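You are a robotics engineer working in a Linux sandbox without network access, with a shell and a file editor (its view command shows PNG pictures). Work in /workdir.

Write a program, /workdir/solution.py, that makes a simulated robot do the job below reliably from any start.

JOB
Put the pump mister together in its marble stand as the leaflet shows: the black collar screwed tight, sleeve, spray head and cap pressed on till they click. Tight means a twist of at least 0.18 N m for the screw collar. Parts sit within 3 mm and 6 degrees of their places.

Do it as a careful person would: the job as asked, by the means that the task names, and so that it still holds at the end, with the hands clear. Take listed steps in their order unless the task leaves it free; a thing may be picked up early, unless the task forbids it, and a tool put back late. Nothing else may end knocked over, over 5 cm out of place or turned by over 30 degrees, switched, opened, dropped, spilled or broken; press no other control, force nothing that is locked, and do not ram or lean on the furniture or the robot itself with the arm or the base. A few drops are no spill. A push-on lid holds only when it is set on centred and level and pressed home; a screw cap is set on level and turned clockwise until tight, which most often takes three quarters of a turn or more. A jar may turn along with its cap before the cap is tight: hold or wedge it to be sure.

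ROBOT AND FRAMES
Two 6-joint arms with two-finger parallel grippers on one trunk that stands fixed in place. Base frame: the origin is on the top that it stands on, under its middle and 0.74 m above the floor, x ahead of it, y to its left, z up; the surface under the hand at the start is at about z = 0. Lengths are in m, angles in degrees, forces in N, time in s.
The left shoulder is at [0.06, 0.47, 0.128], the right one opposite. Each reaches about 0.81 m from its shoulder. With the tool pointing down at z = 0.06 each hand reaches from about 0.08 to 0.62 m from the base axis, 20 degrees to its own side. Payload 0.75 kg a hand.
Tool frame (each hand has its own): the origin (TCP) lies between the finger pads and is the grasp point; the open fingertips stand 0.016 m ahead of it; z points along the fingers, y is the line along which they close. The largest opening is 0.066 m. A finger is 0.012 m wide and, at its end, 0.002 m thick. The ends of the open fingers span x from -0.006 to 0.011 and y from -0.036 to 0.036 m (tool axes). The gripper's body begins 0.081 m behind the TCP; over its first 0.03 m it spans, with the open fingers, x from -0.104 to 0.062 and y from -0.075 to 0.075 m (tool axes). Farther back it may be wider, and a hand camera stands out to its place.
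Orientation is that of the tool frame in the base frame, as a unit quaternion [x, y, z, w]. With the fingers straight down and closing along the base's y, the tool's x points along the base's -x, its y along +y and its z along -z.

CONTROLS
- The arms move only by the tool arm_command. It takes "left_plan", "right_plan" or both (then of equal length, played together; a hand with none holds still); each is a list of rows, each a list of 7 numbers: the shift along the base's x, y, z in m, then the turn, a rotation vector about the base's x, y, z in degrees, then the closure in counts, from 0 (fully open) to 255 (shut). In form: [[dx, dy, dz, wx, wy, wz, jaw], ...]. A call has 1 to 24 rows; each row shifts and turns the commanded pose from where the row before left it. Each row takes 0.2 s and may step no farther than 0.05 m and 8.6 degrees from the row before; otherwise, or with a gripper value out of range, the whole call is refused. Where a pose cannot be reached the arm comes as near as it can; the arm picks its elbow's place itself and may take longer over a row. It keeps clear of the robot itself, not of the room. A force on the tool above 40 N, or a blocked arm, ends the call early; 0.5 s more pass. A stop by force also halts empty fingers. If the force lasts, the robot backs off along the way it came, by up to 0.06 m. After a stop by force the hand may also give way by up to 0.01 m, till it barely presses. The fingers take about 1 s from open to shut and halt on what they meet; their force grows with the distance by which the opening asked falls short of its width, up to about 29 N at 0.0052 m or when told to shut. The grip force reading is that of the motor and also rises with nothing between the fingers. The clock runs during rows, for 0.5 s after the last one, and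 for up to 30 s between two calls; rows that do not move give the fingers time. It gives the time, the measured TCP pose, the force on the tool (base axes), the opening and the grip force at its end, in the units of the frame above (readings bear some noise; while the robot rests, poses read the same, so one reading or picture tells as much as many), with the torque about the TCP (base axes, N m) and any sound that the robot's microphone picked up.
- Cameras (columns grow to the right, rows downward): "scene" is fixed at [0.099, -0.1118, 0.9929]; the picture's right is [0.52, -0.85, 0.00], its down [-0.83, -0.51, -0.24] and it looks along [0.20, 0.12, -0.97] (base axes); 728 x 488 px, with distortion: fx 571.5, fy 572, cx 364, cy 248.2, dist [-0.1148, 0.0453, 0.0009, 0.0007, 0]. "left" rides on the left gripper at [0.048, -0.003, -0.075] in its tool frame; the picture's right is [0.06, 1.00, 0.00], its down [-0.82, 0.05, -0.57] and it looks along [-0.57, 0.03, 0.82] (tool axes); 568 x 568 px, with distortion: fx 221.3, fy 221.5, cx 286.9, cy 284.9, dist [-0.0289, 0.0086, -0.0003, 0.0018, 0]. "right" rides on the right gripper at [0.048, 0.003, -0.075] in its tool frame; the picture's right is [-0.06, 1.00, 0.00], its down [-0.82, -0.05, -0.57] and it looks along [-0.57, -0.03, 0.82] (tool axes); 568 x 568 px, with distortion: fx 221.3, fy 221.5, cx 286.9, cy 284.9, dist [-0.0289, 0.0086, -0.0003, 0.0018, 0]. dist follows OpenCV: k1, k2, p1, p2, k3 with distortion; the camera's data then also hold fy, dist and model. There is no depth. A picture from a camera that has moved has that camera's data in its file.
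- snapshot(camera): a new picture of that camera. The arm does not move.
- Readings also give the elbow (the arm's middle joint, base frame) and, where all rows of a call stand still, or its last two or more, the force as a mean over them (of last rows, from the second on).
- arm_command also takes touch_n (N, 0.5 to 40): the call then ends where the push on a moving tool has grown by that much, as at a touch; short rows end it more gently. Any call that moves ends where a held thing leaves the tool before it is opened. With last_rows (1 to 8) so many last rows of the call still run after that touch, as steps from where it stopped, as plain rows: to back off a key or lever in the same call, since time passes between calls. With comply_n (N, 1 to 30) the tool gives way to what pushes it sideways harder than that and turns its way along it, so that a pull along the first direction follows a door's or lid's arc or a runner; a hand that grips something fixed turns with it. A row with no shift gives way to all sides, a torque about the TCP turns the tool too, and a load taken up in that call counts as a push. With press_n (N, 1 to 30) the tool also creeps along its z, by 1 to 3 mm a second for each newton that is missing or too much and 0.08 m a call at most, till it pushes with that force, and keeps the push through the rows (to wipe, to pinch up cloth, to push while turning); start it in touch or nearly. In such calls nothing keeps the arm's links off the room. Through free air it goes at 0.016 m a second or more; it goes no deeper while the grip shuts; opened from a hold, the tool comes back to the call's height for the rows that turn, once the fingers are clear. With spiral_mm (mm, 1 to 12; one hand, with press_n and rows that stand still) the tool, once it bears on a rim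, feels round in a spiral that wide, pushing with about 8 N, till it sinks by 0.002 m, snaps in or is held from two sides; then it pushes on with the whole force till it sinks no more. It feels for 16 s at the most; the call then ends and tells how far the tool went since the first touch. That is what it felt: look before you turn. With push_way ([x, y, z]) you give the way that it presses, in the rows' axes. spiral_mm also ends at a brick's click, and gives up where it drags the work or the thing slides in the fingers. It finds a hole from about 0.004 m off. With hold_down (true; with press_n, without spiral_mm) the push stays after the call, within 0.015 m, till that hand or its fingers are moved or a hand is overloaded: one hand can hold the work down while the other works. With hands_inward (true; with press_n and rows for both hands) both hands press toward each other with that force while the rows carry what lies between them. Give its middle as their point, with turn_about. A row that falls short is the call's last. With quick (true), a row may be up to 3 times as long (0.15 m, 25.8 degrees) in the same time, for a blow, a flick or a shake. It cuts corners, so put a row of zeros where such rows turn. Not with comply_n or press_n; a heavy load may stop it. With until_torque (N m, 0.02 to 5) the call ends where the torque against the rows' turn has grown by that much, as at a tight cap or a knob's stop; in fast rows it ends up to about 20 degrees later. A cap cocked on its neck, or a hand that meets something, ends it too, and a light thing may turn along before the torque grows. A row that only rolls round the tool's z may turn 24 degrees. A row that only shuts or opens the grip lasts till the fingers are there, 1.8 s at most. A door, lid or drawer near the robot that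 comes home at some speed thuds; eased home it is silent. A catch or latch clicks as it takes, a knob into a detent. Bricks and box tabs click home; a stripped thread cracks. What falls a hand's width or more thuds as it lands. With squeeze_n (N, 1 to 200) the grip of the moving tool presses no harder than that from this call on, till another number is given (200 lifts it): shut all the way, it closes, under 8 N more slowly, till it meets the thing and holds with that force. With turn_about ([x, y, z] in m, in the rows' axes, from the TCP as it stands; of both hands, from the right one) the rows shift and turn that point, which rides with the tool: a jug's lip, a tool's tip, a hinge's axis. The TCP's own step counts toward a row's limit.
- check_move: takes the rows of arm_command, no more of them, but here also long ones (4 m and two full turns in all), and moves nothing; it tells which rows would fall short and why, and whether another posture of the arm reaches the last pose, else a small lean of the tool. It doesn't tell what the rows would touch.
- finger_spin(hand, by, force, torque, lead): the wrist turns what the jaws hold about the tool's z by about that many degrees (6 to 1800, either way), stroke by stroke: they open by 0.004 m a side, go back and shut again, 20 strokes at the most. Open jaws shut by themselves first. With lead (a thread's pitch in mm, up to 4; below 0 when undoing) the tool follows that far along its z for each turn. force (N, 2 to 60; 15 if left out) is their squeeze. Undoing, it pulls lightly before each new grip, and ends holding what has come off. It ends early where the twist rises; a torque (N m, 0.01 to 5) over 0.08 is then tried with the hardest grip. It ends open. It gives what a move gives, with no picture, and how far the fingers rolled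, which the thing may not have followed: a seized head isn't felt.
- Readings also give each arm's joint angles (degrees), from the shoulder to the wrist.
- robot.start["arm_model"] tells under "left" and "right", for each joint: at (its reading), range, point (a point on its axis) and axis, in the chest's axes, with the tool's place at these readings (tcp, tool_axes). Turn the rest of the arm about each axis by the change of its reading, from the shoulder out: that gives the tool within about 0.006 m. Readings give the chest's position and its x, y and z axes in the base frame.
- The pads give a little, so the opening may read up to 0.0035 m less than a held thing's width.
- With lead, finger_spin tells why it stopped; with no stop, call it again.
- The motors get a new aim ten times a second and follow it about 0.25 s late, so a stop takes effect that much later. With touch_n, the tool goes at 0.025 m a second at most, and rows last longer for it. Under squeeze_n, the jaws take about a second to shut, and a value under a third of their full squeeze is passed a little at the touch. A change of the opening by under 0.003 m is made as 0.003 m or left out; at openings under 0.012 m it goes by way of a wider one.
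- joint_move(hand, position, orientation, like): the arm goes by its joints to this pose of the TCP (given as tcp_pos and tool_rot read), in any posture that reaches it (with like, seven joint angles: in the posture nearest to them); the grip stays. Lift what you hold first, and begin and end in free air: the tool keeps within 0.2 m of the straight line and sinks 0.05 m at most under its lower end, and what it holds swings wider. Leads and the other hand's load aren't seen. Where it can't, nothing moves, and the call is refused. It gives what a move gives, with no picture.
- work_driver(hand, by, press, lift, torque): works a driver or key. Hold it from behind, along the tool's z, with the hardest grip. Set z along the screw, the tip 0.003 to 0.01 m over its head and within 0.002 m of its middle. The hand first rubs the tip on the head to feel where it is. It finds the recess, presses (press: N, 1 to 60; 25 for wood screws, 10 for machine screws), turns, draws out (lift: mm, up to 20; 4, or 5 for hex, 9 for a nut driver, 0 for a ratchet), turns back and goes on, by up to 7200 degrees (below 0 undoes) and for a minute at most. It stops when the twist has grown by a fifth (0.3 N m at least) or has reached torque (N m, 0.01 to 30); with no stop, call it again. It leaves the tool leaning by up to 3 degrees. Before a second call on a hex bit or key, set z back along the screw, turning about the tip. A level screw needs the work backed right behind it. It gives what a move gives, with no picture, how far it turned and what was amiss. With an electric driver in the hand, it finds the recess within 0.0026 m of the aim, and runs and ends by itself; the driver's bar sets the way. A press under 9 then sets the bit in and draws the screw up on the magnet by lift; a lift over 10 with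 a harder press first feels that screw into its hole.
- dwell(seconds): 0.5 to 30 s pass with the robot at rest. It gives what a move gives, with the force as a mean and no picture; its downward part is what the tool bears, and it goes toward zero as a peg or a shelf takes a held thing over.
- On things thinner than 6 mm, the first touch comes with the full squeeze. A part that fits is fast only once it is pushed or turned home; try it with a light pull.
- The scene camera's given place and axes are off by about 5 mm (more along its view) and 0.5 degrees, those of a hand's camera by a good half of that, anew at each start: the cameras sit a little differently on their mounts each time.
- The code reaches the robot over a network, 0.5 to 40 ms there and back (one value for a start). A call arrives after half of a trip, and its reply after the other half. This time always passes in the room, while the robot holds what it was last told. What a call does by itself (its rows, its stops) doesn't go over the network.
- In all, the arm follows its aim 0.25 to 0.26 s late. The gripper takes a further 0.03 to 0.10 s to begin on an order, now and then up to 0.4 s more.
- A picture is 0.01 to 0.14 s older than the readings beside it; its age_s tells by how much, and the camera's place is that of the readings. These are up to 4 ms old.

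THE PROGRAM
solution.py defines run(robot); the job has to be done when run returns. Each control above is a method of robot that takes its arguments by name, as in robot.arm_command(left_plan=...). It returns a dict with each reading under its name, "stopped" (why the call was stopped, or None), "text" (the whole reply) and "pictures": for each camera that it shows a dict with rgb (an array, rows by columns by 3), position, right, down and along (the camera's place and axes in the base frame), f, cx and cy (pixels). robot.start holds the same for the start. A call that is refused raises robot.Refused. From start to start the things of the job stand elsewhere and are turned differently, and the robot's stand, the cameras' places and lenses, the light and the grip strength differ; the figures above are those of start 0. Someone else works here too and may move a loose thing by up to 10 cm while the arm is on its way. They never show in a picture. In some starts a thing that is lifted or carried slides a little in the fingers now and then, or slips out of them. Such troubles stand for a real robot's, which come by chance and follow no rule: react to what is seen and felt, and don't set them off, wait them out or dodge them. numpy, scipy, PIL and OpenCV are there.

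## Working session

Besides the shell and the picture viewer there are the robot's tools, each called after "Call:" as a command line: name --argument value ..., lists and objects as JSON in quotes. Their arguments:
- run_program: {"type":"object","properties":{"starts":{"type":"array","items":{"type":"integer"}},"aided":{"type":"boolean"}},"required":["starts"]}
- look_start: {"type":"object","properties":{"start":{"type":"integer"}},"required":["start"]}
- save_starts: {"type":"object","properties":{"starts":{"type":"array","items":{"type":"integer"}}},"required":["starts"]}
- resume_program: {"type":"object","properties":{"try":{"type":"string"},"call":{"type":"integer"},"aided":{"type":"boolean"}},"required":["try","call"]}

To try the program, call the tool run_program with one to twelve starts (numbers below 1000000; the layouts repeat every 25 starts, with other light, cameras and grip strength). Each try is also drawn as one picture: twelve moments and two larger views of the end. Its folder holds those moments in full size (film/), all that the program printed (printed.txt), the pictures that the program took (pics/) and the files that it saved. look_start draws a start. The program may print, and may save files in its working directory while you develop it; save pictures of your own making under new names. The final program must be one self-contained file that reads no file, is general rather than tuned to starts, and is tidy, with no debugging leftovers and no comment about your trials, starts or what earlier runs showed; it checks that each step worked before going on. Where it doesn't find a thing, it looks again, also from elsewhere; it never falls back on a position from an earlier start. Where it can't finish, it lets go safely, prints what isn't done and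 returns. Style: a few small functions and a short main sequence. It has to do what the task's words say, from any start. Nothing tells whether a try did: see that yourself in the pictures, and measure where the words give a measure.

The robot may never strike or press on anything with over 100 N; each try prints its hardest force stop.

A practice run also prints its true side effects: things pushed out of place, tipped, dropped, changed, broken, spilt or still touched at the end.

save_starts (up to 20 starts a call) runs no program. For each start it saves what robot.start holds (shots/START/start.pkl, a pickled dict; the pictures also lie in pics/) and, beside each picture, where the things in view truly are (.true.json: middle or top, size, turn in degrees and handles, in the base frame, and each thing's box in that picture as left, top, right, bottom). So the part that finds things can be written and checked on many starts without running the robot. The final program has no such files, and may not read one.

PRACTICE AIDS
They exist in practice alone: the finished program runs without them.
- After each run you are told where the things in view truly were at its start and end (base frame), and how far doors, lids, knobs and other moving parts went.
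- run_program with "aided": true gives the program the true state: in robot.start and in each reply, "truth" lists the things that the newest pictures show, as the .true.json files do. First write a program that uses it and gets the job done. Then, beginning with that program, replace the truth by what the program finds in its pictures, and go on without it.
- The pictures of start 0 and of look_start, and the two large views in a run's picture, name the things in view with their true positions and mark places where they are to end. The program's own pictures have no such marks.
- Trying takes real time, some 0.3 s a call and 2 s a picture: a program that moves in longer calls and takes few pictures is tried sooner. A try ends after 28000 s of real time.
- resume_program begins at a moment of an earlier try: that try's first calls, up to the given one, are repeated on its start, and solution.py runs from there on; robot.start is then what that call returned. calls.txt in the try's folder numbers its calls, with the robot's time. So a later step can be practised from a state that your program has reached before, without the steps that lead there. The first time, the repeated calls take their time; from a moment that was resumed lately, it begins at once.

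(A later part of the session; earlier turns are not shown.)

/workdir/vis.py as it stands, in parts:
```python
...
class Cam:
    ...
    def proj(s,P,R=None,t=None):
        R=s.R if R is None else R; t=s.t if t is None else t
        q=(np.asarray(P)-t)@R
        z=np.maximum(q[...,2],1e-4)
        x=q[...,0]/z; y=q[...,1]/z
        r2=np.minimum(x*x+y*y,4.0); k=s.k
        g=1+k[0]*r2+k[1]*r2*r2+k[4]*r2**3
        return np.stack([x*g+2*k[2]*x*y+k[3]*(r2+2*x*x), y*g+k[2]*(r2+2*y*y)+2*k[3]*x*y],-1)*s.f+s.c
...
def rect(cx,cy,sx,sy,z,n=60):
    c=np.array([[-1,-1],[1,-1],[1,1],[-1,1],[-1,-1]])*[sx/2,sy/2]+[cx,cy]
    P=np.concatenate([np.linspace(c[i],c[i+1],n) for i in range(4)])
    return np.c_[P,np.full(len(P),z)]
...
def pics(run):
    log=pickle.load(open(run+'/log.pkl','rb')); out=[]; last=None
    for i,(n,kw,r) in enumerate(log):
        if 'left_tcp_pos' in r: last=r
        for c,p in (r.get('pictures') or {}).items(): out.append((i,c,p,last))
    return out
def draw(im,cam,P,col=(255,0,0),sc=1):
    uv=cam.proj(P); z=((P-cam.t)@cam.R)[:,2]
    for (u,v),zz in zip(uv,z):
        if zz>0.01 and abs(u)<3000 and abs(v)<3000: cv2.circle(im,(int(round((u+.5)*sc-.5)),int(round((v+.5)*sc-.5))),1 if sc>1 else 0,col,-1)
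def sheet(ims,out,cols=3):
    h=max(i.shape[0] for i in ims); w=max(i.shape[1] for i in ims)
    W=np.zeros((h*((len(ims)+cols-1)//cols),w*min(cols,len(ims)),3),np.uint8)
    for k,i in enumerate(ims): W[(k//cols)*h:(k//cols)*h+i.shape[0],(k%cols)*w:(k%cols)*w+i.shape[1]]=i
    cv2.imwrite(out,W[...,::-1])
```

Call:
run_program --starts '[5,6,7]' --aided true

```text
start 5: the program ran to its end; ended at 114 s after 91 calls; force stops 0; side effects: none; picture: runs/006_start5/film.png
truly, at the start (base frame, m): square mister bottle middle [0.21, 0.079, 0.056], turned -145.0 degrees; neck bush middle [0.415, 0.145, 0.02], turned -156.0 degrees; spray pump middle [0.425, 0.065, 0.07], turned 90.0 degrees; screw collar middle [0.433, -0.341, 0.015], turned 27.0 degrees; gold sleeve middle [0.457, -0.094, 0.03], turned 138.0 degrees; spray head middle [0.291, -0.321, 0.008], turned -127.0 degrees; tall mister cap middle [0.323, -0.172, 0.041], turned -153.0 degrees; marble mister stand middle [0.34, -0.06, 0.03], turned -90.0 degrees; mister work board middle [0.35, -0.06, 0.049], turned -90.0 degrees; mister leaflet middle [0.61, -0.06, 0.133], turned -90.0 degrees; black sock tray middle [0.285, -0.525, 0.018], turned -90.0 degrees
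truly, at the end (base frame, m): square mister bottle middle [0.21, 0.079, 0.056], turned -145.0 degrees; neck bush middle [0.415, 0.145, 0.02], turned -156.0 degrees; spray pump middle [0.425, 0.065, 0.07], turned 90.0 degrees; screw collar middle [0.433, -0.341, 0.015], turned 27.0 degrees; gold sleeve middle [0.457, -0.094, 0.03], turned 138.0 degrees; spray head middle [0.291, -0.321, 0.008], turned -127.0 degrees; tall mister cap middle [0.323, -0.172, 0.041], turned -153.0 degrees; marble mister stand middle [0.34, -0.06, 0.03], turned -90.0 degrees; mister work board middle [0.35, -0.06, 0.049], turned -90.0 degrees; black sock tray middle [0.285, -0.525, 0.018], turned -90.0 degrees; mister leaflet middle [0.61, -0.06, 0.133], turned -90.0 degrees
err [-3.1  4.4  1.8] deg [-0.44  1.03 -0.01] t 71.9 F [-6.7, 6.0, -3.1] T [-0.15, -0.04, 0.02] gap 0.019 0.1 None {}
59 go left at [272.8 217.8 205.1] err [ 0.6  0.9 -0.4] deg [-0.08  1.64  0.18] t 74.0 F [4.9, -5.6, 2.5] T [0.01, 0.23, 0.02] gap 0.01 0.0 None {}
61 go left at [299.3  96.7 159. ] err [-1.7  5.7 -2. ] deg [0.95 1.88 0.24] t 76.3 F [-3.3, 6.8, -0.5] T [0.14, 0.02, -0.01] gap 0.0 23.6 None {}
63 go left at [358.8  76.4 166.3] err [-0.9  1.3 -6.3] deg [ 0.3   0.88 -0.16] t 80.4 F [4.4, -5.6, 1.1] T [0.0, 0.12, -0.03] gap 0.066 0.1 None {}
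65 go left at [395.9  30.6 210.3] err [-3.9  2.4 -0.6] deg [ 0.23  1.46 -0.17] t 84.0 F [-8.5, 9.5, -5.1] T [-0.1, -0.11, 0.06] gap 0.066 0.0 None {}
67 go left at [296.3 160.9 160.5] err [-1.7  3.1 -1.1] deg [ 0.23  1.26 -0.12] t 86.5 F [5.3, -6.8, 1.5] T [0.14, 0.09, -0.02] gap 0.066 0.1 None {}
69 go left at [256.6  22.  193.8] err [-3.8  4.1  0.1] deg [ 0.66  1.63 -0.26] t 89.2 F [-3.8, 9.0, -4.6] T [-0.18, -0.12, 0.04] gap 0.05 0.1 None {}
71 go left at [377.5 152.  188.7] err [-0.3  1.6 -7.4] deg [ 0.58  1.98 -0.54] t 91.5 F [4.7, -5.9, 2.1] T [0.09, 0.19, 0.05] gap 0.035 0.2 None {}
73 go left at [252.  211.6 194.3] err [-0.   1.3  1.9] deg [ 0.12  0.86 -0.49] t 93.7 F [4.3, -4.6, 3.5] T [0.15, 0.08, -0.02] gap 0.019 0.1 None {}
75 go left at [242.5  13.6 199.4] err [-2.9  5.  -1.1] deg [ 0.16  0.64 -0.3 ] t 96.2 F [-2.4, 5.5, -0.7] T [0.2, 0.02, -0.06] gap 0.01 0.1 None {}
77 go left at [263.1  91.9 163.9] err [-1.6 -0.8 -4.7] deg [ 0.08  1.18 -0.16] t 98.1 F [3.5, -9.2, 0.5] T [-0.16, 0.0, 0.02] gap 0.0 24.4 None {}
79 go left at [244.7   9.1 172.5] err [-2.7  3.6  1. ] deg [ 0.11  1.02 -0.26] t 100.2 F [0.0, 1.3, 0.5] T [0.13, 0.07, -0.07] gap 0.066 0.2 None {}
81 go left at [391.7 166.2 197.3] err [-1.  -0.9 -3. ] deg [ 0.56  2.62 -0.33] t 102.9 F [6.4, -6.3, 1.6] T [0.09, 0.14, 0.08] gap 0.066 0.0 None {}
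83 go left at [257.3  57.6 165.9] err [-1.6  3.9  0.3] deg [ 0.13  0.66 -0.59] t 105.5 F [-3.0, 7.0, -1.5] T [-0.02, 0.0, -0.02] gap 0.066 0.0 None {}
85 go left at [284.  -10.4 203.8] err [-2.1  4.2 -0.7] deg [ 0.48  1.46 -0.31] t 107.8 F [-3.3, 9.0, -3.9] T [-0.2, 0.04, -0.02] gap 0.066 0.0 None {}
87 go left at [307.5 137.5 165.3] err [-1.2 -0.7 -4.1] deg [ 0.28  0.5  -0.43] t 111.1 F [5.8, -8.2, 1.3] T [-0.03, -0.09, -0.05] gap 0.066 0.0 None {}
89 go left at [273.3  69.2 182.9] err [-1.3  1.4 -4.9] deg [ 0.76  0.93 -0.33] t 113.6 F [3.9, -8.6, 1.4] T [0.12, 0.17, 0.08] gap 0.066 0.0 None {}

start 6: the program ran to its end; ended at 114 s after 91 calls; force stops 0; side effects: none; picture: runs/006_start6/film.png
truly, at the start (base frame, m): square mister bottle middle [0.333, 0.198, 0.044], turned 73.0 degrees; neck bush middle [0.407, 0.027, 0.02], turned -164.0 degrees; spray pump middle [0.425, 0.065, 0.07], turned 90.0 degrees; screw collar middle [0.24, -0.2, 0.027], turned -155.0 degrees; gold sleeve middle [0.456, -0.166, 0.03], turned 84.0 degrees; spray head middle [0.229, -0.105, 0.02], turned 173.0 degrees; tall mister cap middle [0.36, -0.181, 0.041], turned 36.0 degrees; marble mister stand middle [0.34, -0.06, 0.03], turned -90.0 degrees; mister work board middle [0.35, -0.06, 0.049], turned -90.0 degrees; mister leaflet middle [0.616, -0.066, 0.133], turned -90.0 degrees; black sock tray middle [0.285, -0.525, 0.018], turned -90.0 degrees
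truly, at the end (base frame, m): square mister bottle middle [0.333, 0.198, 0.044], turned 73.0 degrees; neck bush middle [0.407, 0.027, 0.02], turned -164.0 degrees; spray pump middle [0.425, 0.065, 0.07], turned 90.0 degrees; screw collar middle [0.24, -0.2, 0.027], turned -155.0 degrees; gold sleeve middle [0.456, -0.166, 0.03], turned 84.0 degrees; spray head middle [0.229, -0.105, 0.02], turned 173.0 degrees; tall mister cap middle [0.36, -0.181, 0.041], turned 36.0 degrees; marble mister stand middle [0.34, -0.06, 0.03], turned -90.0 degrees; mister work board middle [0.35, -0.06, 0.049], turned -90.0 degrees; black sock tray middle [0.285, -0.525, 0.018], turned -90.0 degrees; mister leaflet middle [0.616, -0.066, 0.133], turned -90.0 degrees
 2.4] deg [-0.41  0.78  0.01] t 72.2 F [-6.1, 6.0, -1.9] T [-0.21, -0.11, 0.03] gap 0.0189 0.1 None {}
59 go left at [273.1 216.8 205.7] err [ 0.9 -0.1  0.2] deg [-0.05  1.48  0.34] t 74.3 F [4.3, -6.3, 3.0] T [0.13, 0.12, 0.03] gap 0.0099 0.1 None {}
61 go left at [300.2  95.6 161. ] err [-0.8  4.6 -0. ] deg [0.44 1.61 0.06] t 76.6 F [-4.3, 6.5, -2.3] T [-0.19, -0.1, 0.0] gap 0.0 25.9 None {}
63 go left at [359.3  76.  166.7] err [-0.4  0.9 -5.9] deg [ 0.43  0.75 -0.24] t 80.8 F [6.3, -6.9, 1.4] T [0.12, 0.18, 0.0] gap 0.066 0.0 None {}
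65 go left at [396.7  29.1 209.2] err [-3.1  0.9 -1.7] deg [ 0.23  1.46 -0.17] t 84.3 F [-7.8, 8.3, -3.8] T [-0.19, -0.06, 0.02] gap 0.066 0.0 None {}
67 go left at [298.3 158.1 158.7] err [ 0.3  0.3 -2.9] deg [ 0.29  0.74 -0.21] t 86.8 F [5.0, -6.5, 2.0] T [0.17, 0.12, -0.01] gap 0.066 0.0 None {}
69 go left at [260.2  19.6 192.9] err [-0.2  1.7 -0.8] deg [ 0.56  1.25 -0.13] t 89.5 F [-3.8, 8.3, -3.2] T [-0.17, -0.16, 0.02] gap 0.0499 0.1 None {}
71 go left at [376.6 148.6 191.4] err [-1.2 -1.8 -4.7] deg [ 0.4   2.12 -0.57] t 91.9 F [7.9, -7.3, 1.9] T [0.09, 0.19, 0.01] gap 0.035 0.1 None {}
73 go left at [252.6 208.9 192.8] err [ 0.6 -1.4  0.4] deg [ 0.16  0.99 -0.25] t 94.0 F [4.1, -5.0, 3.0] T [0.19, 0.1, -0.02] gap 0.0189 0.0 None {}
75 go left at [244.5  12.2 201.6] err [-0.9  3.6  1.1] deg [ 0.36  0.5  -0.12] t 96.5 F [-3.5, 7.4, -2.0] T [0.08, -0.03, -0.04] gap 0.0099 0.0 None {}
77 go left at [266.7  90.1 166. ] err [ 2.  -2.6 -2.6] deg [ 0.22  0.9  -0.13] t 98.5 F [3.3, -7.4, 0.5] T [-0.25, -0.01, -0.04] gap 0.0 25.6 None {}
79 go left at [244.4   8.1 171.7] err [-3.   2.6  0.2] deg [ 0.15  0.87 -0.23] t 100.6 F [-4.1, 8.3, -2.4] T [-0.13, -0.17, 0.04] gap 0.066 0.0 None {}
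81 go left at [392.1 167.1 196.1] err [-0.6 -0.  -4.2] deg [ 0.55  2.3  -0.21] t 103.3 F [6.2, -7.1, 2.1] T [0.07, 0.21, 0.04] gap 0.066 0.1 None {}
83 go left at [257.2  57.7 165.7] err [-1.7  4.   0.1] deg [ 0.16  0.41 -0.55] t 105.8 F [-2.6, 5.2, -0.4] T [0.2, 0.03, -0.01] gap 0.066 0.0 None {}
85 go left at [285.9 -10.8 203.4] err [-0.2  3.8 -1.1] deg [ 0.09  1.6  -0.14] t 108.2 F [-3.6, 8.9, -3.3] T [-0.24, -0.01, -0.05] gap 0.066 0.0 None {}
87 go left at [309.5 136.1 164.9] err [ 0.8 -2.1 -4.5] deg [ 0.29  0.51 -0.55] t 111.5 F [6.7, -8.6, 0.8] T [-0.08, -0.15, -0.02] gap 0.066 0.2 None {}
89 go left at [275.5  68.3 183. ] err [ 0.9  0.5 -4.8] deg [ 0.49  1.26 -0.33] t 114.0 F [3.5, -8.8, 1.3] T [0.13, 0.15, 0.12] gap 0.066 0.2 None {}

start 7: the program ran to its end; ended at 117 s after 91 calls; force stops 0; side effects: none; picture: runs/006_start7/film.png
truly, at the start (base frame, m): square mister bottle middle [0.124, 0.032, 0.022], turned -137.0 degrees; neck bush middle [0.367, 0.157, 0.02], turned -103.0 degrees; spray pump middle [0.425, 0.065, 0.07], turned 90.0 degrees; screw collar middle [0.169, -0.268, 0.014], turned 92.0 degrees; gold sleeve middle [0.447, -0.046, 0.03], turned -60.0 degrees; spray head middle [0.384, -0.337, 0.008], turned 43.0 degrees; tall mister cap middle [0.471, -0.121, 0.041], turned -83.0 degrees; marble mister stand middle [0.34, -0.06, 0.03], turned -90.0 degrees; mister work board middle [0.35, -0.06, 0.049], turned -90.0 degrees; mister leaflet middle [0.61, -0.06, 0.133], turned -90.0 degrees; black sock tray middle [0.285, -0.525, 0.018], turned -90.0 degrees
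truly, at the end (base frame, m): square mister bottle middle [0.124, 0.032, 0.022], turned -137.0 degrees; neck bush middle [0.367, 0.157, 0.02], turned -103.0 degrees; spray pump middle [0.425, 0.065, 0.07], turned 90.0 degrees; screw collar middle [0.169, -0.268, 0.014], turned 92.0 degrees; gold sleeve middle [0.447, -0.046, 0.03], turned -60.0 degrees; spray head middle [0.384, -0.337, 0.008], turned 43.0 degrees; tall mister cap middle [0.471, -0.121, 0.041], turned -83.0 degrees; marble mister stand middle [0.34, -0.06, 0.03], turned -90.0 degrees; mister work board middle [0.35, -0.06, 0.049], turned -90.0 degrees; black sock tray middle [0.285, -0.525, 0.018], turned -90.0 degrees; mister leaflet middle [0.61, -0.06, 0.133], turned -90.0 degrees
 1.4  2.9] deg [-0.66  0.75  0.02] t 73.8 F [-5.9, 5.4, -3.3] T [-0.18, -0.07, 0.04] gap 0.019 0.0 None {}
59 go left at [273.3 216.6 206.7] err [ 1.1 -0.3  1.2] deg [0.04 1.42 0.35] t 76.0 F [5.4, -5.3, 1.9] T [-0.03, 0.11, 0.02] gap 0.0099 0.1 None {}
61 go left at [299.3  94.5 162.4] err [-1.7  3.5  1.4] deg [ 0.63  1.74 -0.02] t 78.3 F [-3.8, 5.4, -1.2] T [0.11, 0.1, 0.02] gap 0.0 23.4 None {}
63 go left at [360.3  76.  168.2] err [ 0.6  0.9 -4.4] deg [ 0.39  0.28 -0.16] t 82.5 F [3.3, -5.0, 0.3] T [0.13, 0.16, 0.01] gap 0.0659 0.0 None {}
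65 go left at [396.8  28.9 211.9] err [-3.   0.7  1. ] deg [-0.03  1.53 -0.12] t 86.1 F [-6.4, 9.2, -4.6] T [-0.19, -0.01, 0.01] gap 0.0659 0.0 None {}
67 go left at [297.8 157.7 160. ] err [-0.2 -0.1 -1.6] deg [ 0.3   1.11 -0.22] t 88.7 F [4.5, -5.1, 0.0] T [0.1, 0.03, -0.02] gap 0.0659 0.0 None {}
69 go left at [260.3  20.2 195. ] err [-0.1  2.3  1.3] deg [0.46 1.19 0.11] t 91.5 F [-4.3, 8.6, -3.1] T [-0.12, -0.17, -0.02] gap 0.0499 0.0 None {}
71 go left at [377.1 149.6 190.8] err [-0.7 -0.8 -5.3] deg [ 0.63  2.08 -0.38] t 93.9 F [6.4, -7.3, 1.5] T [0.1, 0.2, 0.01] gap 0.035 0.0 None {}
73 go left at [252.7 210.7 194. ] err [0.7 0.4 1.6] deg [ 0.23  1.06 -0.51] t 96.1 F [4.4, -5.4, 2.0] T [0.19, 0.03, -0.04] gap 0.019 0.1 None {}
75 go left at [243.6  12.6 202.6] err [-1.8  4.   2.1] deg [ 0.    0.2  -0.24] t 98.6 F [-3.6, 6.9, -1.9] T [0.03, 0.01, 0.0] gap 0.0099 0.0 None {}
77 go left at [265.   92.3 164.8] err [ 0.3 -0.4 -3.8] deg [ 0.09  0.81 -0.29] t 100.6 F [3.5, -7.1, -0.6] T [-0.19, 0.02, -0.03] gap 0.0 22.9 None {}
79 go left at [245.3   8.4 172.9] err [-2.1  2.9  1.4] deg [ 0.15  0.82 -0.48] t 102.8 F [-3.7, 5.2, -1.1] T [0.12, -0.01, 0.02] gap 0.0659 0.1 None {}
81 go left at [392.  165.4 196.2] err [-0.7 -1.7 -4.1] deg [ 0.53  2.5  -0.57] t 105.6 F [5.4, -6.9, 1.8] T [0.08, 0.21, 0.03] gap 0.0659 0.2 None {}
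83 go left at [258.5  57.7 166.9] err [-0.4  4.   1.3] deg [ 0.25  0.74 -0.48] t 108.2 F [-3.6, 6.6, -1.6] T [0.15, 0.01, 0.01] gap 0.0659 0.0 None {}
85 go left at [285.3 -12.2 203.7] err [-0.8  2.4 -0.8] deg [ 0.19  1.23 -0.4 ] t 110.6 F [-1.8, 8.6, -2.0] T [-0.01, 0.1, 0.06] gap 0.0659 0.1 None {}
87 go left at [310.  136.9 166.5] err [ 1.3 -1.3 -2.9] deg [ 0.38  0.15 -0.46] t 114.0 F [5.2, -7.3, 1.0] T [-0.13, -0.14, -0.03] gap 0.0659 0.0 None {}
89 go left at [275.7  68.9 183.7] err [ 1.1  1.1 -4.1] deg [ 0.59  1.11 -0.39] t 116.5 F [2.5, -7.4, -0.2] T [0.08, 0.0, 0.02] gap 0.0659 0.0 None {}
```

```bash
cd /workdir; cat > efit.py <<'E'
from vis import *
from scipy.ndimage import gaussian_filter1d
def feats(cam):
    f=cv2.GaussianBlur(cam.rgb.astype(np.float32),(0,0),0.8)
    cam.lum=f.mean(2); cam.warm=(f[...,0]-f[...,2])/(cam.lum+25)
    cam.dark=None
def sides(cx,cy,sx,sy,z,n,trim):
    P=[];N=[]
    for ax,sg in ((0,1),(0,-1),(1,1),(1,-1)):
        L=(sy,sx)[ax]/2-trim; t=np.linspace(-L,L,n); p=np.zeros((n,3)); p[:,ax]=sg*(sx,sy)[ax]/2; p[:,1-ax]=t
        nn=np.zeros((n,3)); nn[:,ax]=sg
        P.append(p+[cx,cy,z]); N.append(nn)
    return np.concatenate(P),np.concatenate(N)
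def normals(cam,P,N):
    T=np.cross([0,0,1.],N); uv=cam.proj(P); t=cam.proj(P+1e-4*T)-uv; n=np.c_[t[:,1],-t[:,0]]; n/=np.linalg.norm(n,axis=1,keepdims=True)+1e-12
    n*=np.sign(((cam.proj(P+1e-4*N)-uv)*n).sum(1))[:,None]
    return uv,n
def search(img,uv,n,reach,sign,sig=1.0):
    s=np.arange(-reach-3,reach+3.01,0.5); t=np.c_[-n[:,1],n[:,0]]
    prof=0
    for k in (-1.5,0,1.5):
        q=(uv[:,None]+k*t[:,None]+n[:,None]*s[None,:,None]).astype(np.float32)
        prof=prof+cv2.remap(img,q[...,0],q[...,1],cv2.INTER_LINEAR,borderMode=cv2.BORDER_REPLICATE)/3
    g=gaussian_filter1d(prof,2*sig,axis=1,order=1)*2
    g=g*sign if sign else np.abs(g)
    w=np.exp(-0.5*(s/(reach*0.9))**2); w[:6]=0; w[-6:]=0
    i=np.argmax(g*w,1).clip(1,len(s)-2); a=np.arange(len(i))
    y0,y1,y2=g[a,i-1],g[a,i],g[a,i+1]
    d=s[i]+0.5*np.clip(0.5*(y0-y2)/np.minimum(y0-2*y1+y2,-1e-9),-1,1)
    return d,y1
def fingermask(cam):
    m=(cam.lum<np.percentile(cam.lum[400:],20)*1.5+12).astype(np.uint8); m[:215]=0
    n,l=cv2.connectedComponents(m); keep=np.unique(l[540:][m[540:]>0])
    return cv2.dilate(np.isin(l,keep).astype(np.uint8)*m,np.ones((7,7),np.uint8))
def fitcam(cam,stand=(.34,-.06),verbose=False,dims=(.29,.46,.012,.12,.0475,.0455)):
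    feats(cam); fm=fingermask(cam) if cam.rgb.shape[0]==568 else np.zeros(cam.lum.shape,np.uint8)
    R0,t0=cam.R.copy(),cam.t.copy(); H,W=fm.shape
    bx,by,bz,sw,sz,pw=dims
    for it,reach in enumerate((30,30,20,12,8,4,3,3)):
        rows=[];res=[];ws=[];dbg=[];kind=[]
        Pb,Nb=sides(.35,-.06,bx,by,bz,60,.015)
        Ps,Ns=sides(*stand,sw,sw,sz,25,.012)
        vis=((cam.t-Ps)*Ns).sum(1)<-0.002; Ps,Ns=Ps[vis],Ns[vis]
        sets=[(Pb,Nb,cam.warm,1,0.03)]+([(Ps,Ns,cam.lum,1,2.5)] if it>=2 else [])
        for k,(P,N,img,sign,thr) in enumerate(sets):
            uv,n=normals(cam,P,N); z=((P-cam.t)@cam.R)
            ok=(uv>3).all(1)&(uv[:,0]<W-4)&(uv[:,1]<H-4)&(z[:,2]>0.3*np.linalg.norm(z,axis=1))
            if not ok.any(): continue
            P,uv,n=P[ok],uv[ok],n[ok]
            d,g=search(img,uv,n,reach,sign)
            e=(uv+n*d[:,None]).round().astype(int).clip(0,[W-1,H-1]); ok=(g>thr)&(fm[e[:,1],e[:,0]]==0)
            P,uv,n,d=P[ok],uv[ok],n[ok],d[ok]
            G=np.stack([((cam.proj(P+1e-5*a)-uv)*n).sum(1)/1e-5 for a in np.eye(3)],1)
            rows.append(-np.c_[G,np.cross(P-cam.t,G)]); res.append(d); dbg.append(uv+n*d[:,None]); kind.append(np.full(len(d),k))
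        A=np.concatenate(rows); d=np.concatenate(res); x=np.zeros(6)
        x0=np.r_[cam.t-t0,Rot.from_matrix(cam.R@R0.T).as_rotvec()]; Pr=np.diag(1/np.r_[[.01]*3,[.06]*3]**2)
        for j in range(12):
            sc=max(0.5,reach/2*0.75**j); w=1/(1+((d-A@x)/sc)**2)**2/sc**2*0.25
            Hs=A.T@(A*w[:,None])+Pr; x=np.linalg.solve(Hs,A.T@(w*d)-Pr@x0)
        cam.t=cam.t+x[:3]; cam.R=Rot.from_rotvec(x[3:]).as_matrix()@cam.R
    r=d-A@x; kind=np.concatenate(kind); inl=np.abs(r)<1
    cam.dbg=(np.concatenate(dbg),inl); cam.H=Hs
    return dict(n=[int((inl&(kind==k)).sum()) for k in (0,1)],out=int((~inl).sum()),rms=np.sqrt(np.mean(r[inl]**2)),sd=np.sqrt(np.diag(np.linalg.inv(Hs))))
E
cat > t4.py <<'E'
from efit import *; from kin import *; import sys
np.set_printoptions(precision=1,suppress=True,linewidth=200)
out=[];ims=[]
for run in ['runs/006_start5','runs/006_start6','runs/006_start7']:
  for i,c,p,r in pics(run):
    if c=='scene': continue
    cam=Cam(p); R0,t0=cam.R.copy(),cam.t.copy()
    try: q=fitcam(cam)
    except Exception as e: print(i,e); continue
    dR=cam.R@R0.T; tcp=np.array(r[c+'_tcp_pos']); dt=cam.t+dR@(tcp-t0)-tcp
    if run.endswith('5'): print(i,c,q['n'],q['out'],round(q['rms'],2),'sd',q['sd'][:3]*1e3,np.degrees(q['sd'][3:]),'dtcp',dt*1e3,'rot',Rot.from_matrix(dR).as_rotvec(degrees=True))
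    out.append(dict(run=run,i=i,h=c,R=cam.R,t=cam.t,R0=R0,t0=t0,H=cam.H,q=q,r={k:v for k,v in r.items() if k.startswith(c)}))
    im=cam.rgb.copy()
    for P in (rect(.35,-.06,.29,.46,.012,100),rect(.34,-.06,.12,.12,.048,30),rect(.34,-.06,.045,.045,.048,20)): draw(im,cam,P)
    for (u,v),k in zip(*cam.dbg): cv2.circle(im,(int(u+.5),int(v+.5)),1,(0,255,0) if k else (0,0,255),-1)
    ims.append(im)
pickle.dump(out,open('poses.pkl','wb'))
sheet(ims[4:7]+ims[27:30],'v/a.png')
E
python3 t4.py
```

```text
0 right [86, 49] 13 0.2 sd [1.2 3.6 1.3] [0.6 0.2 0.1] dtcp [ 2.9 -3.   2.4] rot [-0.2  1.5  5.1]
0 left [168, 15] 7 0.2 sd [1.6 1.1 1.1] [0.1 0.2 0.1] dtcp [-2.1 -2.7  6.7] rot [ 0.3 -2.9  1.5]
3 right [152, 32] 12 0.21 sd [1.2 0.3 0.7] [0.1 0.2 0.1] dtcp [-1.6 -2.1  0.5] rot [-1.6 -0.4  4.6]
5 right [114, 28] 17 0.21 sd [1.  0.7 0.2] [0.1 0.2 0.1] dtcp [ 1.2 -3.7  2.9] rot [-0.3  1.1  5.1]
7 right [175, 64] 18 0.28 sd [0.9 0.4 0.6] [0.1 0.2 0.1] dtcp [ 0.7 -2.5  3.4] rot [-0.6  1.   5. ]
9 right [136, 36] 4 0.21 sd [0.9 0.7 0.5] [0.1 0.2 0.1] dtcp [ 1.2 -3.9  2.8] rot [-1.6  1.6  4.7]
11 right [151, 16] 6 0.2 sd [1.3 0.6 0.4] [0.1 0.2 0.1] dtcp [ 0.1 -2.4  2.6] rot [-1.3  1.6  4.7]
13 right [81, 50] 8 0.31 sd [1.  0.7 0.6] [0.1 0.2 0.2] dtcp [ 1.6 -4.2  0.1] rot [-2.3 -0.6  4.5]
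15 right [115, 21] 0 0.15 sd [1.  1.3 0.9] [0.2 0.2 0.1] dtcp [ 1.5 -3.2  2.9] rot [-0.8  2.3  4.6]
17 right [72, 38] 17 0.26 sd [1.1 0.8 0.6] [0.2 0.2 0.2] dtcp [ 4.  -3.9  2.9] rot [-2.   0.8  4.6]
19 right [177, 45] 15 0.2 sd [1.  0.5 1. ] [0.1 0.2 0.1] dtcp [-0.8 -4.3 -0. ] rot [-2.1 -0.2  4.4]
21 right [86, 46] 23 0.31 sd [1.  0.9 0.8] [0.1 0.2 0.2] dtcp [ 1.4 -1.8  0.8] rot [-1.9 -1.6  4.2]
23 right [75, 57] 17 0.35 sd [1.  0.8 0.6] [0.1 0.2 0.2] dtcp [ 1.3 -2.1  1.3] rot [-1.4 -1.4  4.5]
25 right [107, 39] 8 0.24 sd [1.4 1.3 0.9] [0.1 0.3 0.1] dtcp [-0.9 -4.1  0.8] rot [-1.6 -0.8  4.7]
27 right [67, 35] 9 0.21 sd [1.1 2.  0.3] [0.3 0.2 0.1] dtcp [ 3.  -3.1  2.2] rot [-0.9  2.2  4.7]
29 right [79, 64] 14 0.32 sd [0.9 0.7 0.7] [0.1 0.2 0.1] dtcp [ 4.1 -3.4  0.5] rot [0.5 1.5 5.2]
31 right [72, 37] 10 0.21 sd [1.  0.7 0.5] [0.2 0.2 0.1] dtcp [ 5.2 -3.6  1.9] rot [-1.1  0.4  5.1]
33 right [67, 13] 9 0.27 sd [1.5 2.2 0.3] [0.2 0.3 0.1] dtcp [ 4.3 -2.5  3.5] rot [-0.4  1.9  5.2]
35 right [148, 46] 12 0.25 sd [0.8 0.7 0.7] [0.1 0.2 0.1] dtcp [ 0.5 -3.5  1.1] rot [-1.1 -0.3  4.9]
37 right [136, 31] 14 0.25 sd [0.9 0.8 0.4] [0.1 0.2 0.1] dtcp [ 3.4 -1.9  3.3] rot [0.  1.2 5.2]
39 right [102, 30] 8 0.21 sd [0.7 0.9 0.3] [0.1 0.1 0.1] dtcp [ 4.1 -3.3  1.7] rot [-1.1  2.   4.9]
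41 right [61, 45] 22 0.29 sd [0.8 0.7 0.6] [0.2 0.2 0.2] dtcp [ 3.1 -3.5  0.6] rot [-0.7  0.1  5.3]
43 right [152, 30] 6 0.21 sd [1.4 0.7 0.6] [0.1 0.2 0.1] dtcp [-0.6 -2.   3.3] rot [-0.2  0.7  5.1]
45 right [99, 29] 9 0.2 sd [0.9 0.7 0.6] [0.1 0.2 0.1] dtcp [ 0.7 -3.7  2.6] rot [-0.9  0.9  4.9]
48 left [147, 33] 11 0.24 sd [0.9 0.4 0.7] [0.1 0.2 0.1] dtcp [-1.7  2.6  4.7] rot [ 1.1 -1.8  0.7]
50 left [72, 14] 13 0.22 sd [3.4 0.9 1. ] [0.2 0.6 0.2] dtcp [-3.  -1.5  6.5] rot [-0.1 -2.8  0.2]
52 left [144, 14] 7 0.2 sd [1.3 0.4 1.1] [0.1 0.3 0.1] dtcp [-5.6 -1.   7.3] rot [-0.1 -3.2  0. ]
54 left [109, 27] 16 0.28 sd [1.  0.7 0.5] [0.1 0.2 0.1] dtcp [-6.3  0.1  5.2] rot [ 0.3 -2.2  0.2]
56 left [94, 20] 15 0.27 sd [1.3 1.7 1.2] [0.1 0.3 0.1] dtcp [-4.6  4.2  4.5] rot [ 0.2 -2.2  0.5]
58 left [124, 25] 0 0.16 sd [1.1 0.8 1.1] [0.2 0.2 0.1] dtcp [1.1 0.1 6.1] rot [ 1.5 -2.3  0.7]
60 left [83, 14] 9 0.24 sd [3.5 2.5 2.8] [0.6 0.6 0.2] dtcp [-1.1  0.2  6.2] rot [ 0.4 -3.3  0.5]
62 left [106, 6] 2 0.15 sd [1.5 0.6 0.7] [0.1 0.3 0.1] dtcp [-0.6 -1.1  7.6] rot [-0.2 -2.5  0.2]
64 left [107, 29] 14 0.24 sd [1.  0.6 0.5] [0.1 0.2 0.1] dtcp [-6.8 -1.3  6.6] rot [-0.1 -2.5 -0.1]
66 left [122, 36] 5 0.2 sd [1.  1.2 0.4] [0.1 0.2 0.1] dtcp [-0.3  0.1  6.3] rot [ 0.1 -2.   1.1]
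68 left [125, 15] 6 0.22 sd [1.3 0.5 1.2] [0.1 0.3 0.1] dtcp [-3.9 -0.1  5.3] rot [ 0.3 -3.5  0.3]
70 left [107, 12] 12 0.2 sd [1.4 2.2 1.1] [0.2 0.3 0.1] dtcp [-3.1 -2.7  5.1] rot [-0.3 -3.   0.9]
72 left [143, 28] 5 0.23 sd [1.6 0.5 0.5] [0.1 0.3 0.1] dtcp [-1.7 -0.6  7.8] rot [ 0.4 -2.8  0.4]
74 left [102, 15] 13 0.23 sd [2.1 1.2 2.2] [0.3 0.4 0.2] dtcp [-3.7  0.7  4.4] rot [ 0.4 -3.1  0.7]
76 left [91, 4] 5 0.18 sd [1.3 2.  1.8] [0.2 0.3 0.1] dtcp [-4.3  3.7  5.9] rot [-0.1 -2.2  0.7]
78 left [137, 0] 3 0.18 sd [1.4 1.4 2.1] [0.3 0.4 0.1] dtcp [-3.1 -3.5  9.4] rot [-0.1 -2.4  0.1]
80 left [124, 18] 6 0.2 sd [1.  1.1 1.1] [0.1 0.2 0.1] dtcp [-3.1  1.2  4.4] rot [ 0.1 -2.5  0.8]
82 left [151, 23] 14 0.18 sd [1.8 0.4 0.9] [0.1 0.3 0.1] dtcp [-4.  -1.   7.9] rot [-0.1 -2.6 -0.1]
84 left [142, 30] 16 0.31 sd [0.7 0.8 1. ] [0.1 0.2 0.1] dtcp [-5.  -1.7  7.1] rot [-0.5 -2.6  0. ]
86 left [116, 29] 11 0.22 sd [1.2 1.  0.9] [0.1 0.2 0.1] dtcp [-6.9 -1.4  8.4] rot [-1.  -2.7  0.3]
88 left [88, 0] 3 0.15 sd [3.9 1.3 2.7] [0.3 0.8 0.1] dtcp [-1.1 -3.1  8. ] rot [ 0.3 -2.8  0.3]
90 left [151, 25] 23 0.29 sd [0.7 0.9 1.1] [0.1 0.2 0.1] dtcp [-8.6 -1.1  6.7] rot [-1.1 -2.9 -0.3]
```

View /workdir/v/a.png

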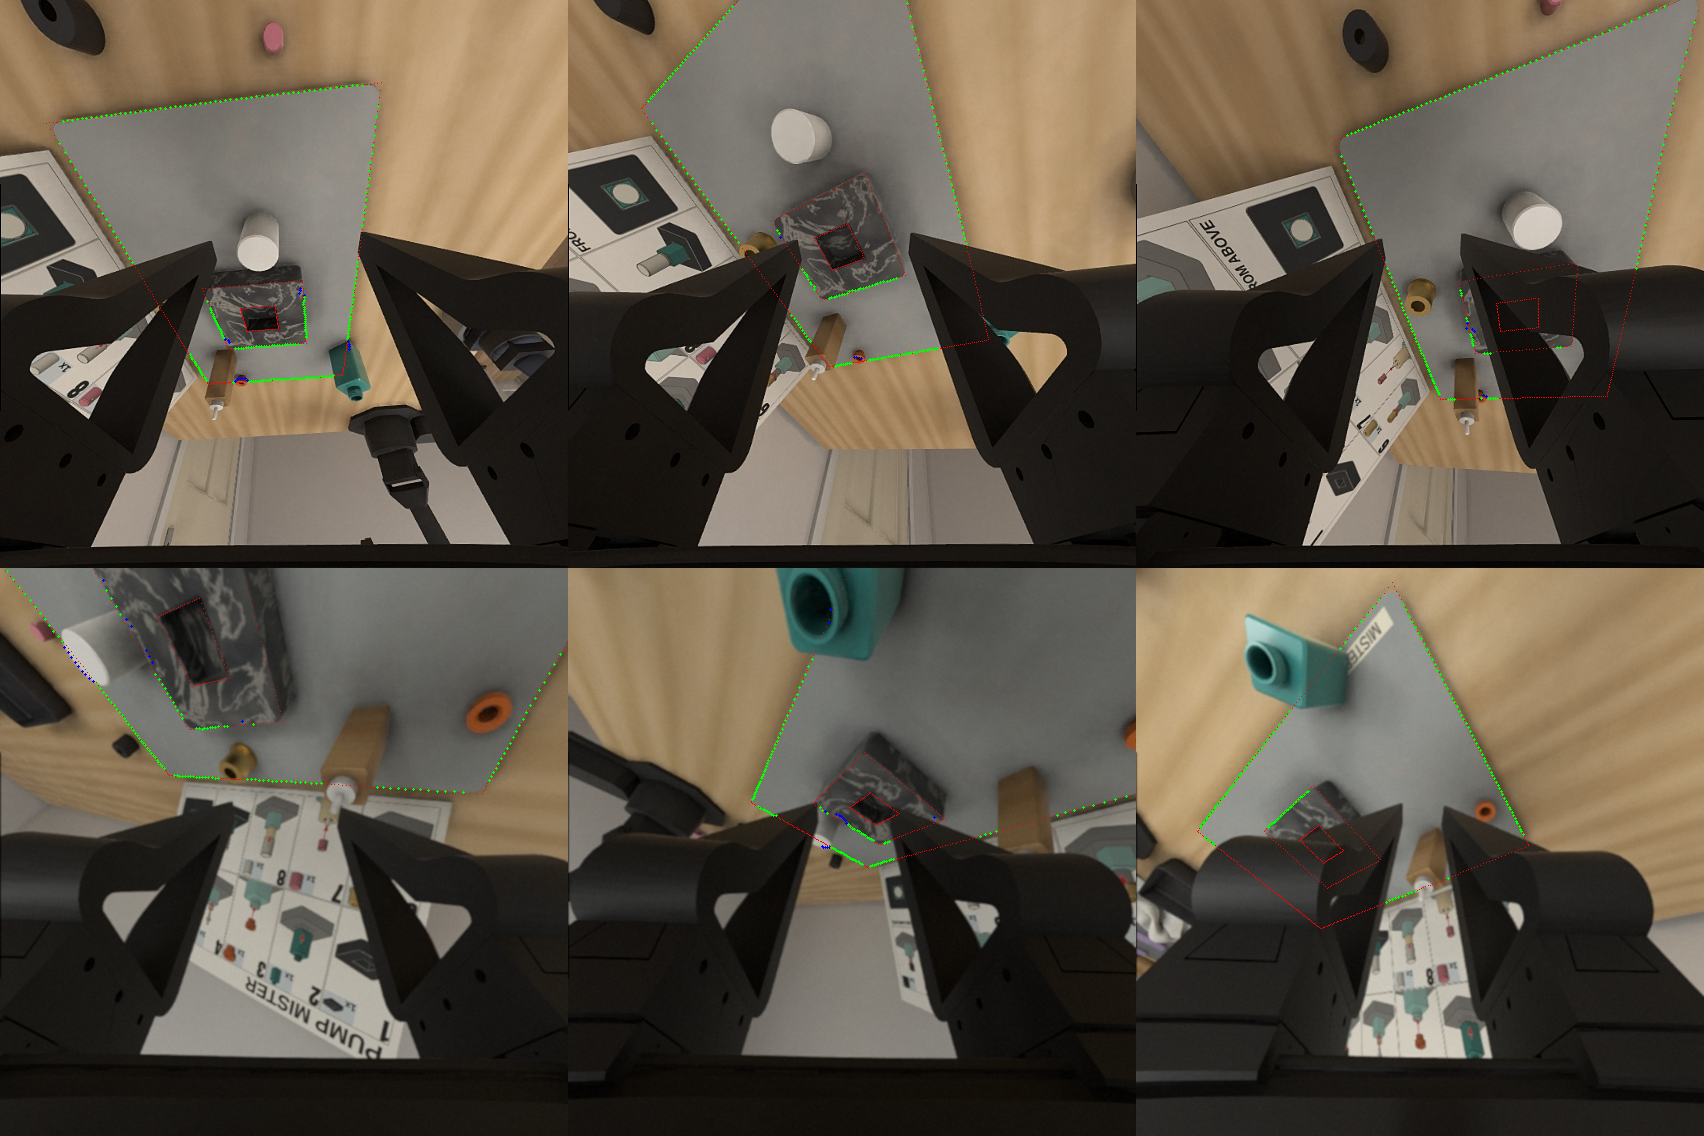

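```bash
cd /workdir; cat > t5.py <<'E'
from efit import *; from kin import *
np.set_printoptions(precision=2,suppress=True,linewidth=220)
D=pickle.load(open('poses.pkl','rb'))
def design(K,d,model):
    h=d['h']; q=np.array(d['r'][h+'_joint angles'])[J]; p,R,Jm=K.fk(q,True)
    t=d['t0']; A=Jm[3:]; Jc=np.r_[Jm[:3]+np.cross(A.T,t-p).T,A]
    cols=[Jc]; pri=[np.radians([1,2,2,3,3,4])]
    cols.append(np.block([[R,np.zeros((3,3))],[np.zeros((3,3)),R]])); pri.append(np.r_[[.003]*3,[.007]*3])
    if 'base' in model:
        B=np.zeros((6,6)); B[:3,:3]=np.eye(3); B[3:,3:]=np.eye(3); B[:3,3:]=np.cross(np.eye(3),t-K.pt[1]).T
        cols.append(B); pri.append(np.r_[[.003]*3,[.01]*3])
    if 'sag' in model:
        com=p+R@np.array([-0.02,0,-0.11]); tau=-(Jm[:3]+np.cross(A.T,com-p).T)[2]
        cols.append((Jc*tau)[:,1:]); pri.append(np.array([.05,.05,.3,.3,.3]))
    if 'sign' in model:
        com=p+R@np.array([-0.02,0,-0.11]); tau=-(Jm[:3]+np.cross(A.T,com-p).T)[2]
        cols.append((Jc*np.tanh(tau/0.01))[:,3:]); pri.append(np.array([.02,.02,.02]))
    if 'gain' in model:
        cols.append(Jc*np.radians(q-K.q0)); pri.append(np.full(6,.02))
    return np.concatenate(cols,1),np.concatenate(pri),p
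for model in ([],['base'],['sag'],['base','sag'],['base','sag','sign'],['base','sag','gain']):
  print('==',model)
  for run in sorted(set(d['run'] for d in D)):
    st=pickle.load(open(run+'/log.pkl','rb'))[0][2]
    for h in ('left','right'):
        K=Kin(st,h); S=[d for d in D if d['run']==run and d['h']==h]
        As=[];ys=[];Ws=[];ps=[]
        for d in S:
            A,pri,p=design(K,d,model); y=np.r_[d['t']-d['t0'],Rot.from_matrix(d['R']@d['R0'].T).as_rotvec()]
            C=np.linalg.inv(d['H'])*0.3+np.diag(np.r_[[.0003]*3,[.001]*3]**2)
            As.append(A);ys.append(y);Ws.append(np.linalg.inv(C));ps.append(p-d['t0'])
        Hs=sum(A.T@W@A for A,W in zip(As,Ws))+np.diag(1/pri**2); x=np.linalg.solve(Hs,sum(A.T@W@y for A,W,y in zip(As,Ws,ys)))
        r=np.array([y-A@x for A,y in zip(As,ys)]); chi=np.mean([a@W@a for a,W in zip(r,Ws)])
        rt=r[:,:3]+np.cross(r[:,3:],ps)
        print(run[-1],h[0],'chi %.1f'%chi,'mm',np.median(np.abs(rt),0)*1480,'deg',np.degrees(np.median(np.abs(r[:,3:]),0))*1.48,'| q',np.degrees(x[:6]),'mt',x[6:9]*1e3, np.round(x[12:]*1e3,0) if model==['base','sag'] else '')
E
python3 t5.py
```

```text
== []
5 l chi 14.3 mm [1.05 1.27 0.77] deg [0.2  0.35 0.06] | q [ 1.24 -0.3   0.49 -2.46 -1.41  1.93] mt [ 2.74 -0.93 -6.79] 
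5 r chi 25.5 mm [2.34 0.96 0.73] deg [0.17 0.4  0.07] | q [-0.58  0.31 -0.62  0.4   1.4  -5.5 ] mt [-1.27 -0.74 -1.72] 
6 l chi 16.2 mm [0.81 1.08 1.49] deg [0.08 0.24 0.06] | q [ 0.62  0.9  -0.66 -3.22  1.55  1.14] mt [-0.55  1.29 -1.4 ] 
6 r chi 87.5 mm [2.67 0.94 0.97] deg [0.17 0.54 0.11] | q [ 2.55  0.83 -0.62 -6.44 -0.79  0.28] mt [0.18 3.42 0.36] 
7 l chi 12.0 mm [1.68 0.65 0.75] deg [0.14 0.29 0.11] | q [-0.51  0.24 -0.33  0.6   1.43  0.57] mt [ 0.95  0.04 -1.16] 
7 r chi 19.9 mm [1.85 0.83 1.04] deg [0.08 0.43 0.07] | q [ 1.15  0.61 -0.63 -3.61  0.86 -2.03] mt [ 3.48  2.62 -9.08] 
== ['base']
5 l chi 8.3 mm [1.55 0.37 1.08] deg [0.1  0.3  0.07] | q [ 0.64  0.13  0.05 -2.54 -1.41  1.6 ] mt [ 2.13  0.3  -5.72] 
5 r chi 19.6 mm [2.47 0.67 0.83] deg [0.11 0.5  0.08] | q [-0.19  0.38 -0.32  0.34  1.32 -5.23] mt [-0.71  0.58 -1.38] 
6 l chi 7.5 mm [0.93 0.52 0.85] deg [0.11 0.22 0.05] | q [ 0.68  0.55  0.19 -2.82  1.28  1.35] mt [ 0.15  1.07 -0.79] 
6 r chi 63.4 mm [2.1  0.57 0.86] deg [0.17 0.31 0.06] | q [ 1.52  1.24 -0.24 -6.13 -1.37 -0.03] mt [-0.78  0.35  1.54] 
7 l chi 7.1 mm [1.35 0.68 0.68] deg [0.12 0.31 0.11] | q [-0.11  0.47 -0.12  0.75  1.25  0.94] mt [ 1.16 -0.71 -0.69] 
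7 r chi 12.5 mm [1.62 0.69 0.54] deg [0.08 0.29 0.06] | q [ 0.76  0.24  0.27 -3.54  0.39 -2.09] mt [ 4.6   1.53 -8.63] 
== ['sag']
5 l chi 12.7 mm [0.91 1.09 0.93] deg [0.19 0.32 0.08] | q [ 1.22 -0.5  -0.24 -2.46 -1.31  1.92] mt [ 2.56 -1.11 -7.57] 
5 r chi 24.0 mm [2.29 0.86 0.71] deg [0.17 0.43 0.07] | q [-0.59  0.86 -1.18  0.43  1.27 -5.54] mt [-0.58 -0.68 -3.55] 
6 l chi 13.5 mm [1.02 1.21 1.25] deg [0.11 0.3  0.04] | q [ 0.6   1.52 -1.99 -3.19  1.62  1.1 ] mt [ 0.03  1.28 -2.46] 
6 r chi 82.1 mm [2.85 1.   0.98] deg [0.22 0.48 0.1 ] | q [ 2.53  0.32 -2.92 -6.46 -0.9   0.26] mt [-0.75  3.66 -0.7 ] 
7 l chi 11.1 mm [1.65 0.64 0.79] deg [0.11 0.3  0.09] | q [-0.51  0.52 -0.15  0.6   1.37  0.56] mt [ 1.35  0.1  -1.86] 
7 r chi 17.1 mm [1.67 0.8  0.61] deg [0.11 0.3  0.06] | q [ 1.13  1.1  -2.02 -3.58  0.85 -2.04] mt [  3.92   2.74 -10.34] 
== ['base', 'sag']
5 l chi 7.9 mm [1.6  0.41 1.07] deg [0.1  0.3  0.08] | q [ 0.64  0.16 -0.61 -2.53 -1.29  1.61] mt [ 2.19  0.13 -6.75] [ -5.  -0.   0.   1.  -0.  -4.  -2.  33. -40. -80. -68.]
5 r chi 18.9 mm [2.29 0.85 0.8 ] deg [0.14 0.47 0.08] | q [-0.2   0.42 -1.03  0.34  1.25 -5.24] mt [-0.75  0.66 -2.46] [   3.   -1.    1.    4.    2.   -1.   -3.   44.  -37.  -95. -213.]
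6 l chi 6.6 mm [1.19 0.48 0.74] deg [0.07 0.24 0.05] | q [ 0.67  1.14 -0.78 -2.8   1.41  1.35] mt [ 0.43  1.01 -1.83] [  5.   0.   1.   3.  -9.  -4. -15.  38. -53. -82. -72.]
6 r chi 60.8 mm [1.8  0.67 0.75] deg [0.24 0.34 0.07] | q [ 1.49  1.59 -2.55 -6.14 -1.27 -0.09] mt [-1.07  0.72 -0.24] [  -6.    1.    1.   -2.  -13.    9.   -9.  117.  -83. -192.    6.]
7 l chi 6.6 mm [1.34 0.6  0.54] deg [0.08 0.32 0.09] | q [-0.11  0.86 -0.5   0.76  1.36  0.94] mt [ 1.41 -0.7  -1.69] [  4.   3.   1.  -1.  -3.   1. -11.   9. -43. -48.   7.]
7 r chi 12.4 mm [1.65 0.67 0.47] deg [0.07 0.28 0.05] | q [ 0.77  0.24  0.33 -3.54  0.38 -2.08] mt [ 4.62  1.52 -9.07] [  1.   3.   3.  -3.  -2.   4.  -0.   1.   7. -27. -83.]
== ['base', 'sag', 'sign']
5 l chi 7.9 mm [1.6  0.39 1.07] deg [0.1  0.29 0.07] | q [ 0.64  0.16 -0.6  -2.53 -1.31  1.61] mt [ 2.19  0.13 -6.74] 
5 r chi 18.9 mm [2.27 0.81 0.82] deg [0.14 0.47 0.08] | q [-0.2   0.41 -1.04  0.33  1.3  -5.24] mt [-0.74  0.66 -2.48] 
6 l chi 6.6 mm [1.2  0.48 0.74] deg [0.07 0.24 0.05] | q [ 0.68  1.14 -0.78 -2.8   1.38  1.35] mt [ 0.43  1.02 -1.82] 
6 r chi 60.8 mm [1.79 0.68 0.74] deg [0.23 0.34 0.07] | q [ 1.49  1.58 -2.57 -6.16 -1.21 -0.09] mt [-1.07  0.72 -0.27] 
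7 l chi 6.6 mm [1.35 0.58 0.54] deg [0.07 0.31 0.09] | q [-0.11  0.85 -0.51  0.76  1.37  0.94] mt [ 1.41 -0.7  -1.7 ] 
7 r chi 12.4 mm [1.64 0.69 0.48] deg [0.07 0.27 0.05] | q [ 0.77  0.24  0.32 -3.54  0.42 -2.09] mt [ 4.62  1.54 -9.08] 
== ['base', 'sag', 'gain']
5 l chi 7.6 mm [1.51 0.52 1.02] deg [0.09 0.33 0.07] | q [ 0.66 -0.41 -0.06 -2.53 -1.3   1.63] mt [ 1.9   0.02 -7.03] 
5 r chi 17.0 mm [2.07 0.97 0.69] deg [0.13 0.5  0.09] | q [-0.23 -0.27 -0.6   0.4   1.67 -5.26] mt [-0.87  0.57 -2.26] 
6 l chi 6.2 mm [1.08 0.58 0.66] deg [0.07 0.25 0.05] | q [ 0.69  0.07  0.14 -2.8   1.37  1.38] mt [ 0.18  0.9  -2.37] 
6 r chi 58.8 mm [1.54 0.76 0.73] deg [0.23 0.32 0.1 ] | q [ 1.39  0.53 -1.61 -6.08 -0.82 -0.1 ] mt [-1.14  0.68 -0.46] 
7 l chi 6.3 mm [1.32 0.54 0.58] deg [0.07 0.34 0.08] | q [-0.08  0.33 -0.07  0.74  1.34  0.94] mt [ 1.15 -0.78 -1.95] 
7 r chi 11.2 mm [1.42 0.65 0.49] deg [0.1  0.3  0.05] | q [ 0.75 -0.03  0.55 -3.48  0.59 -2.07] mt [ 4.64  1.5  -8.81] 
```

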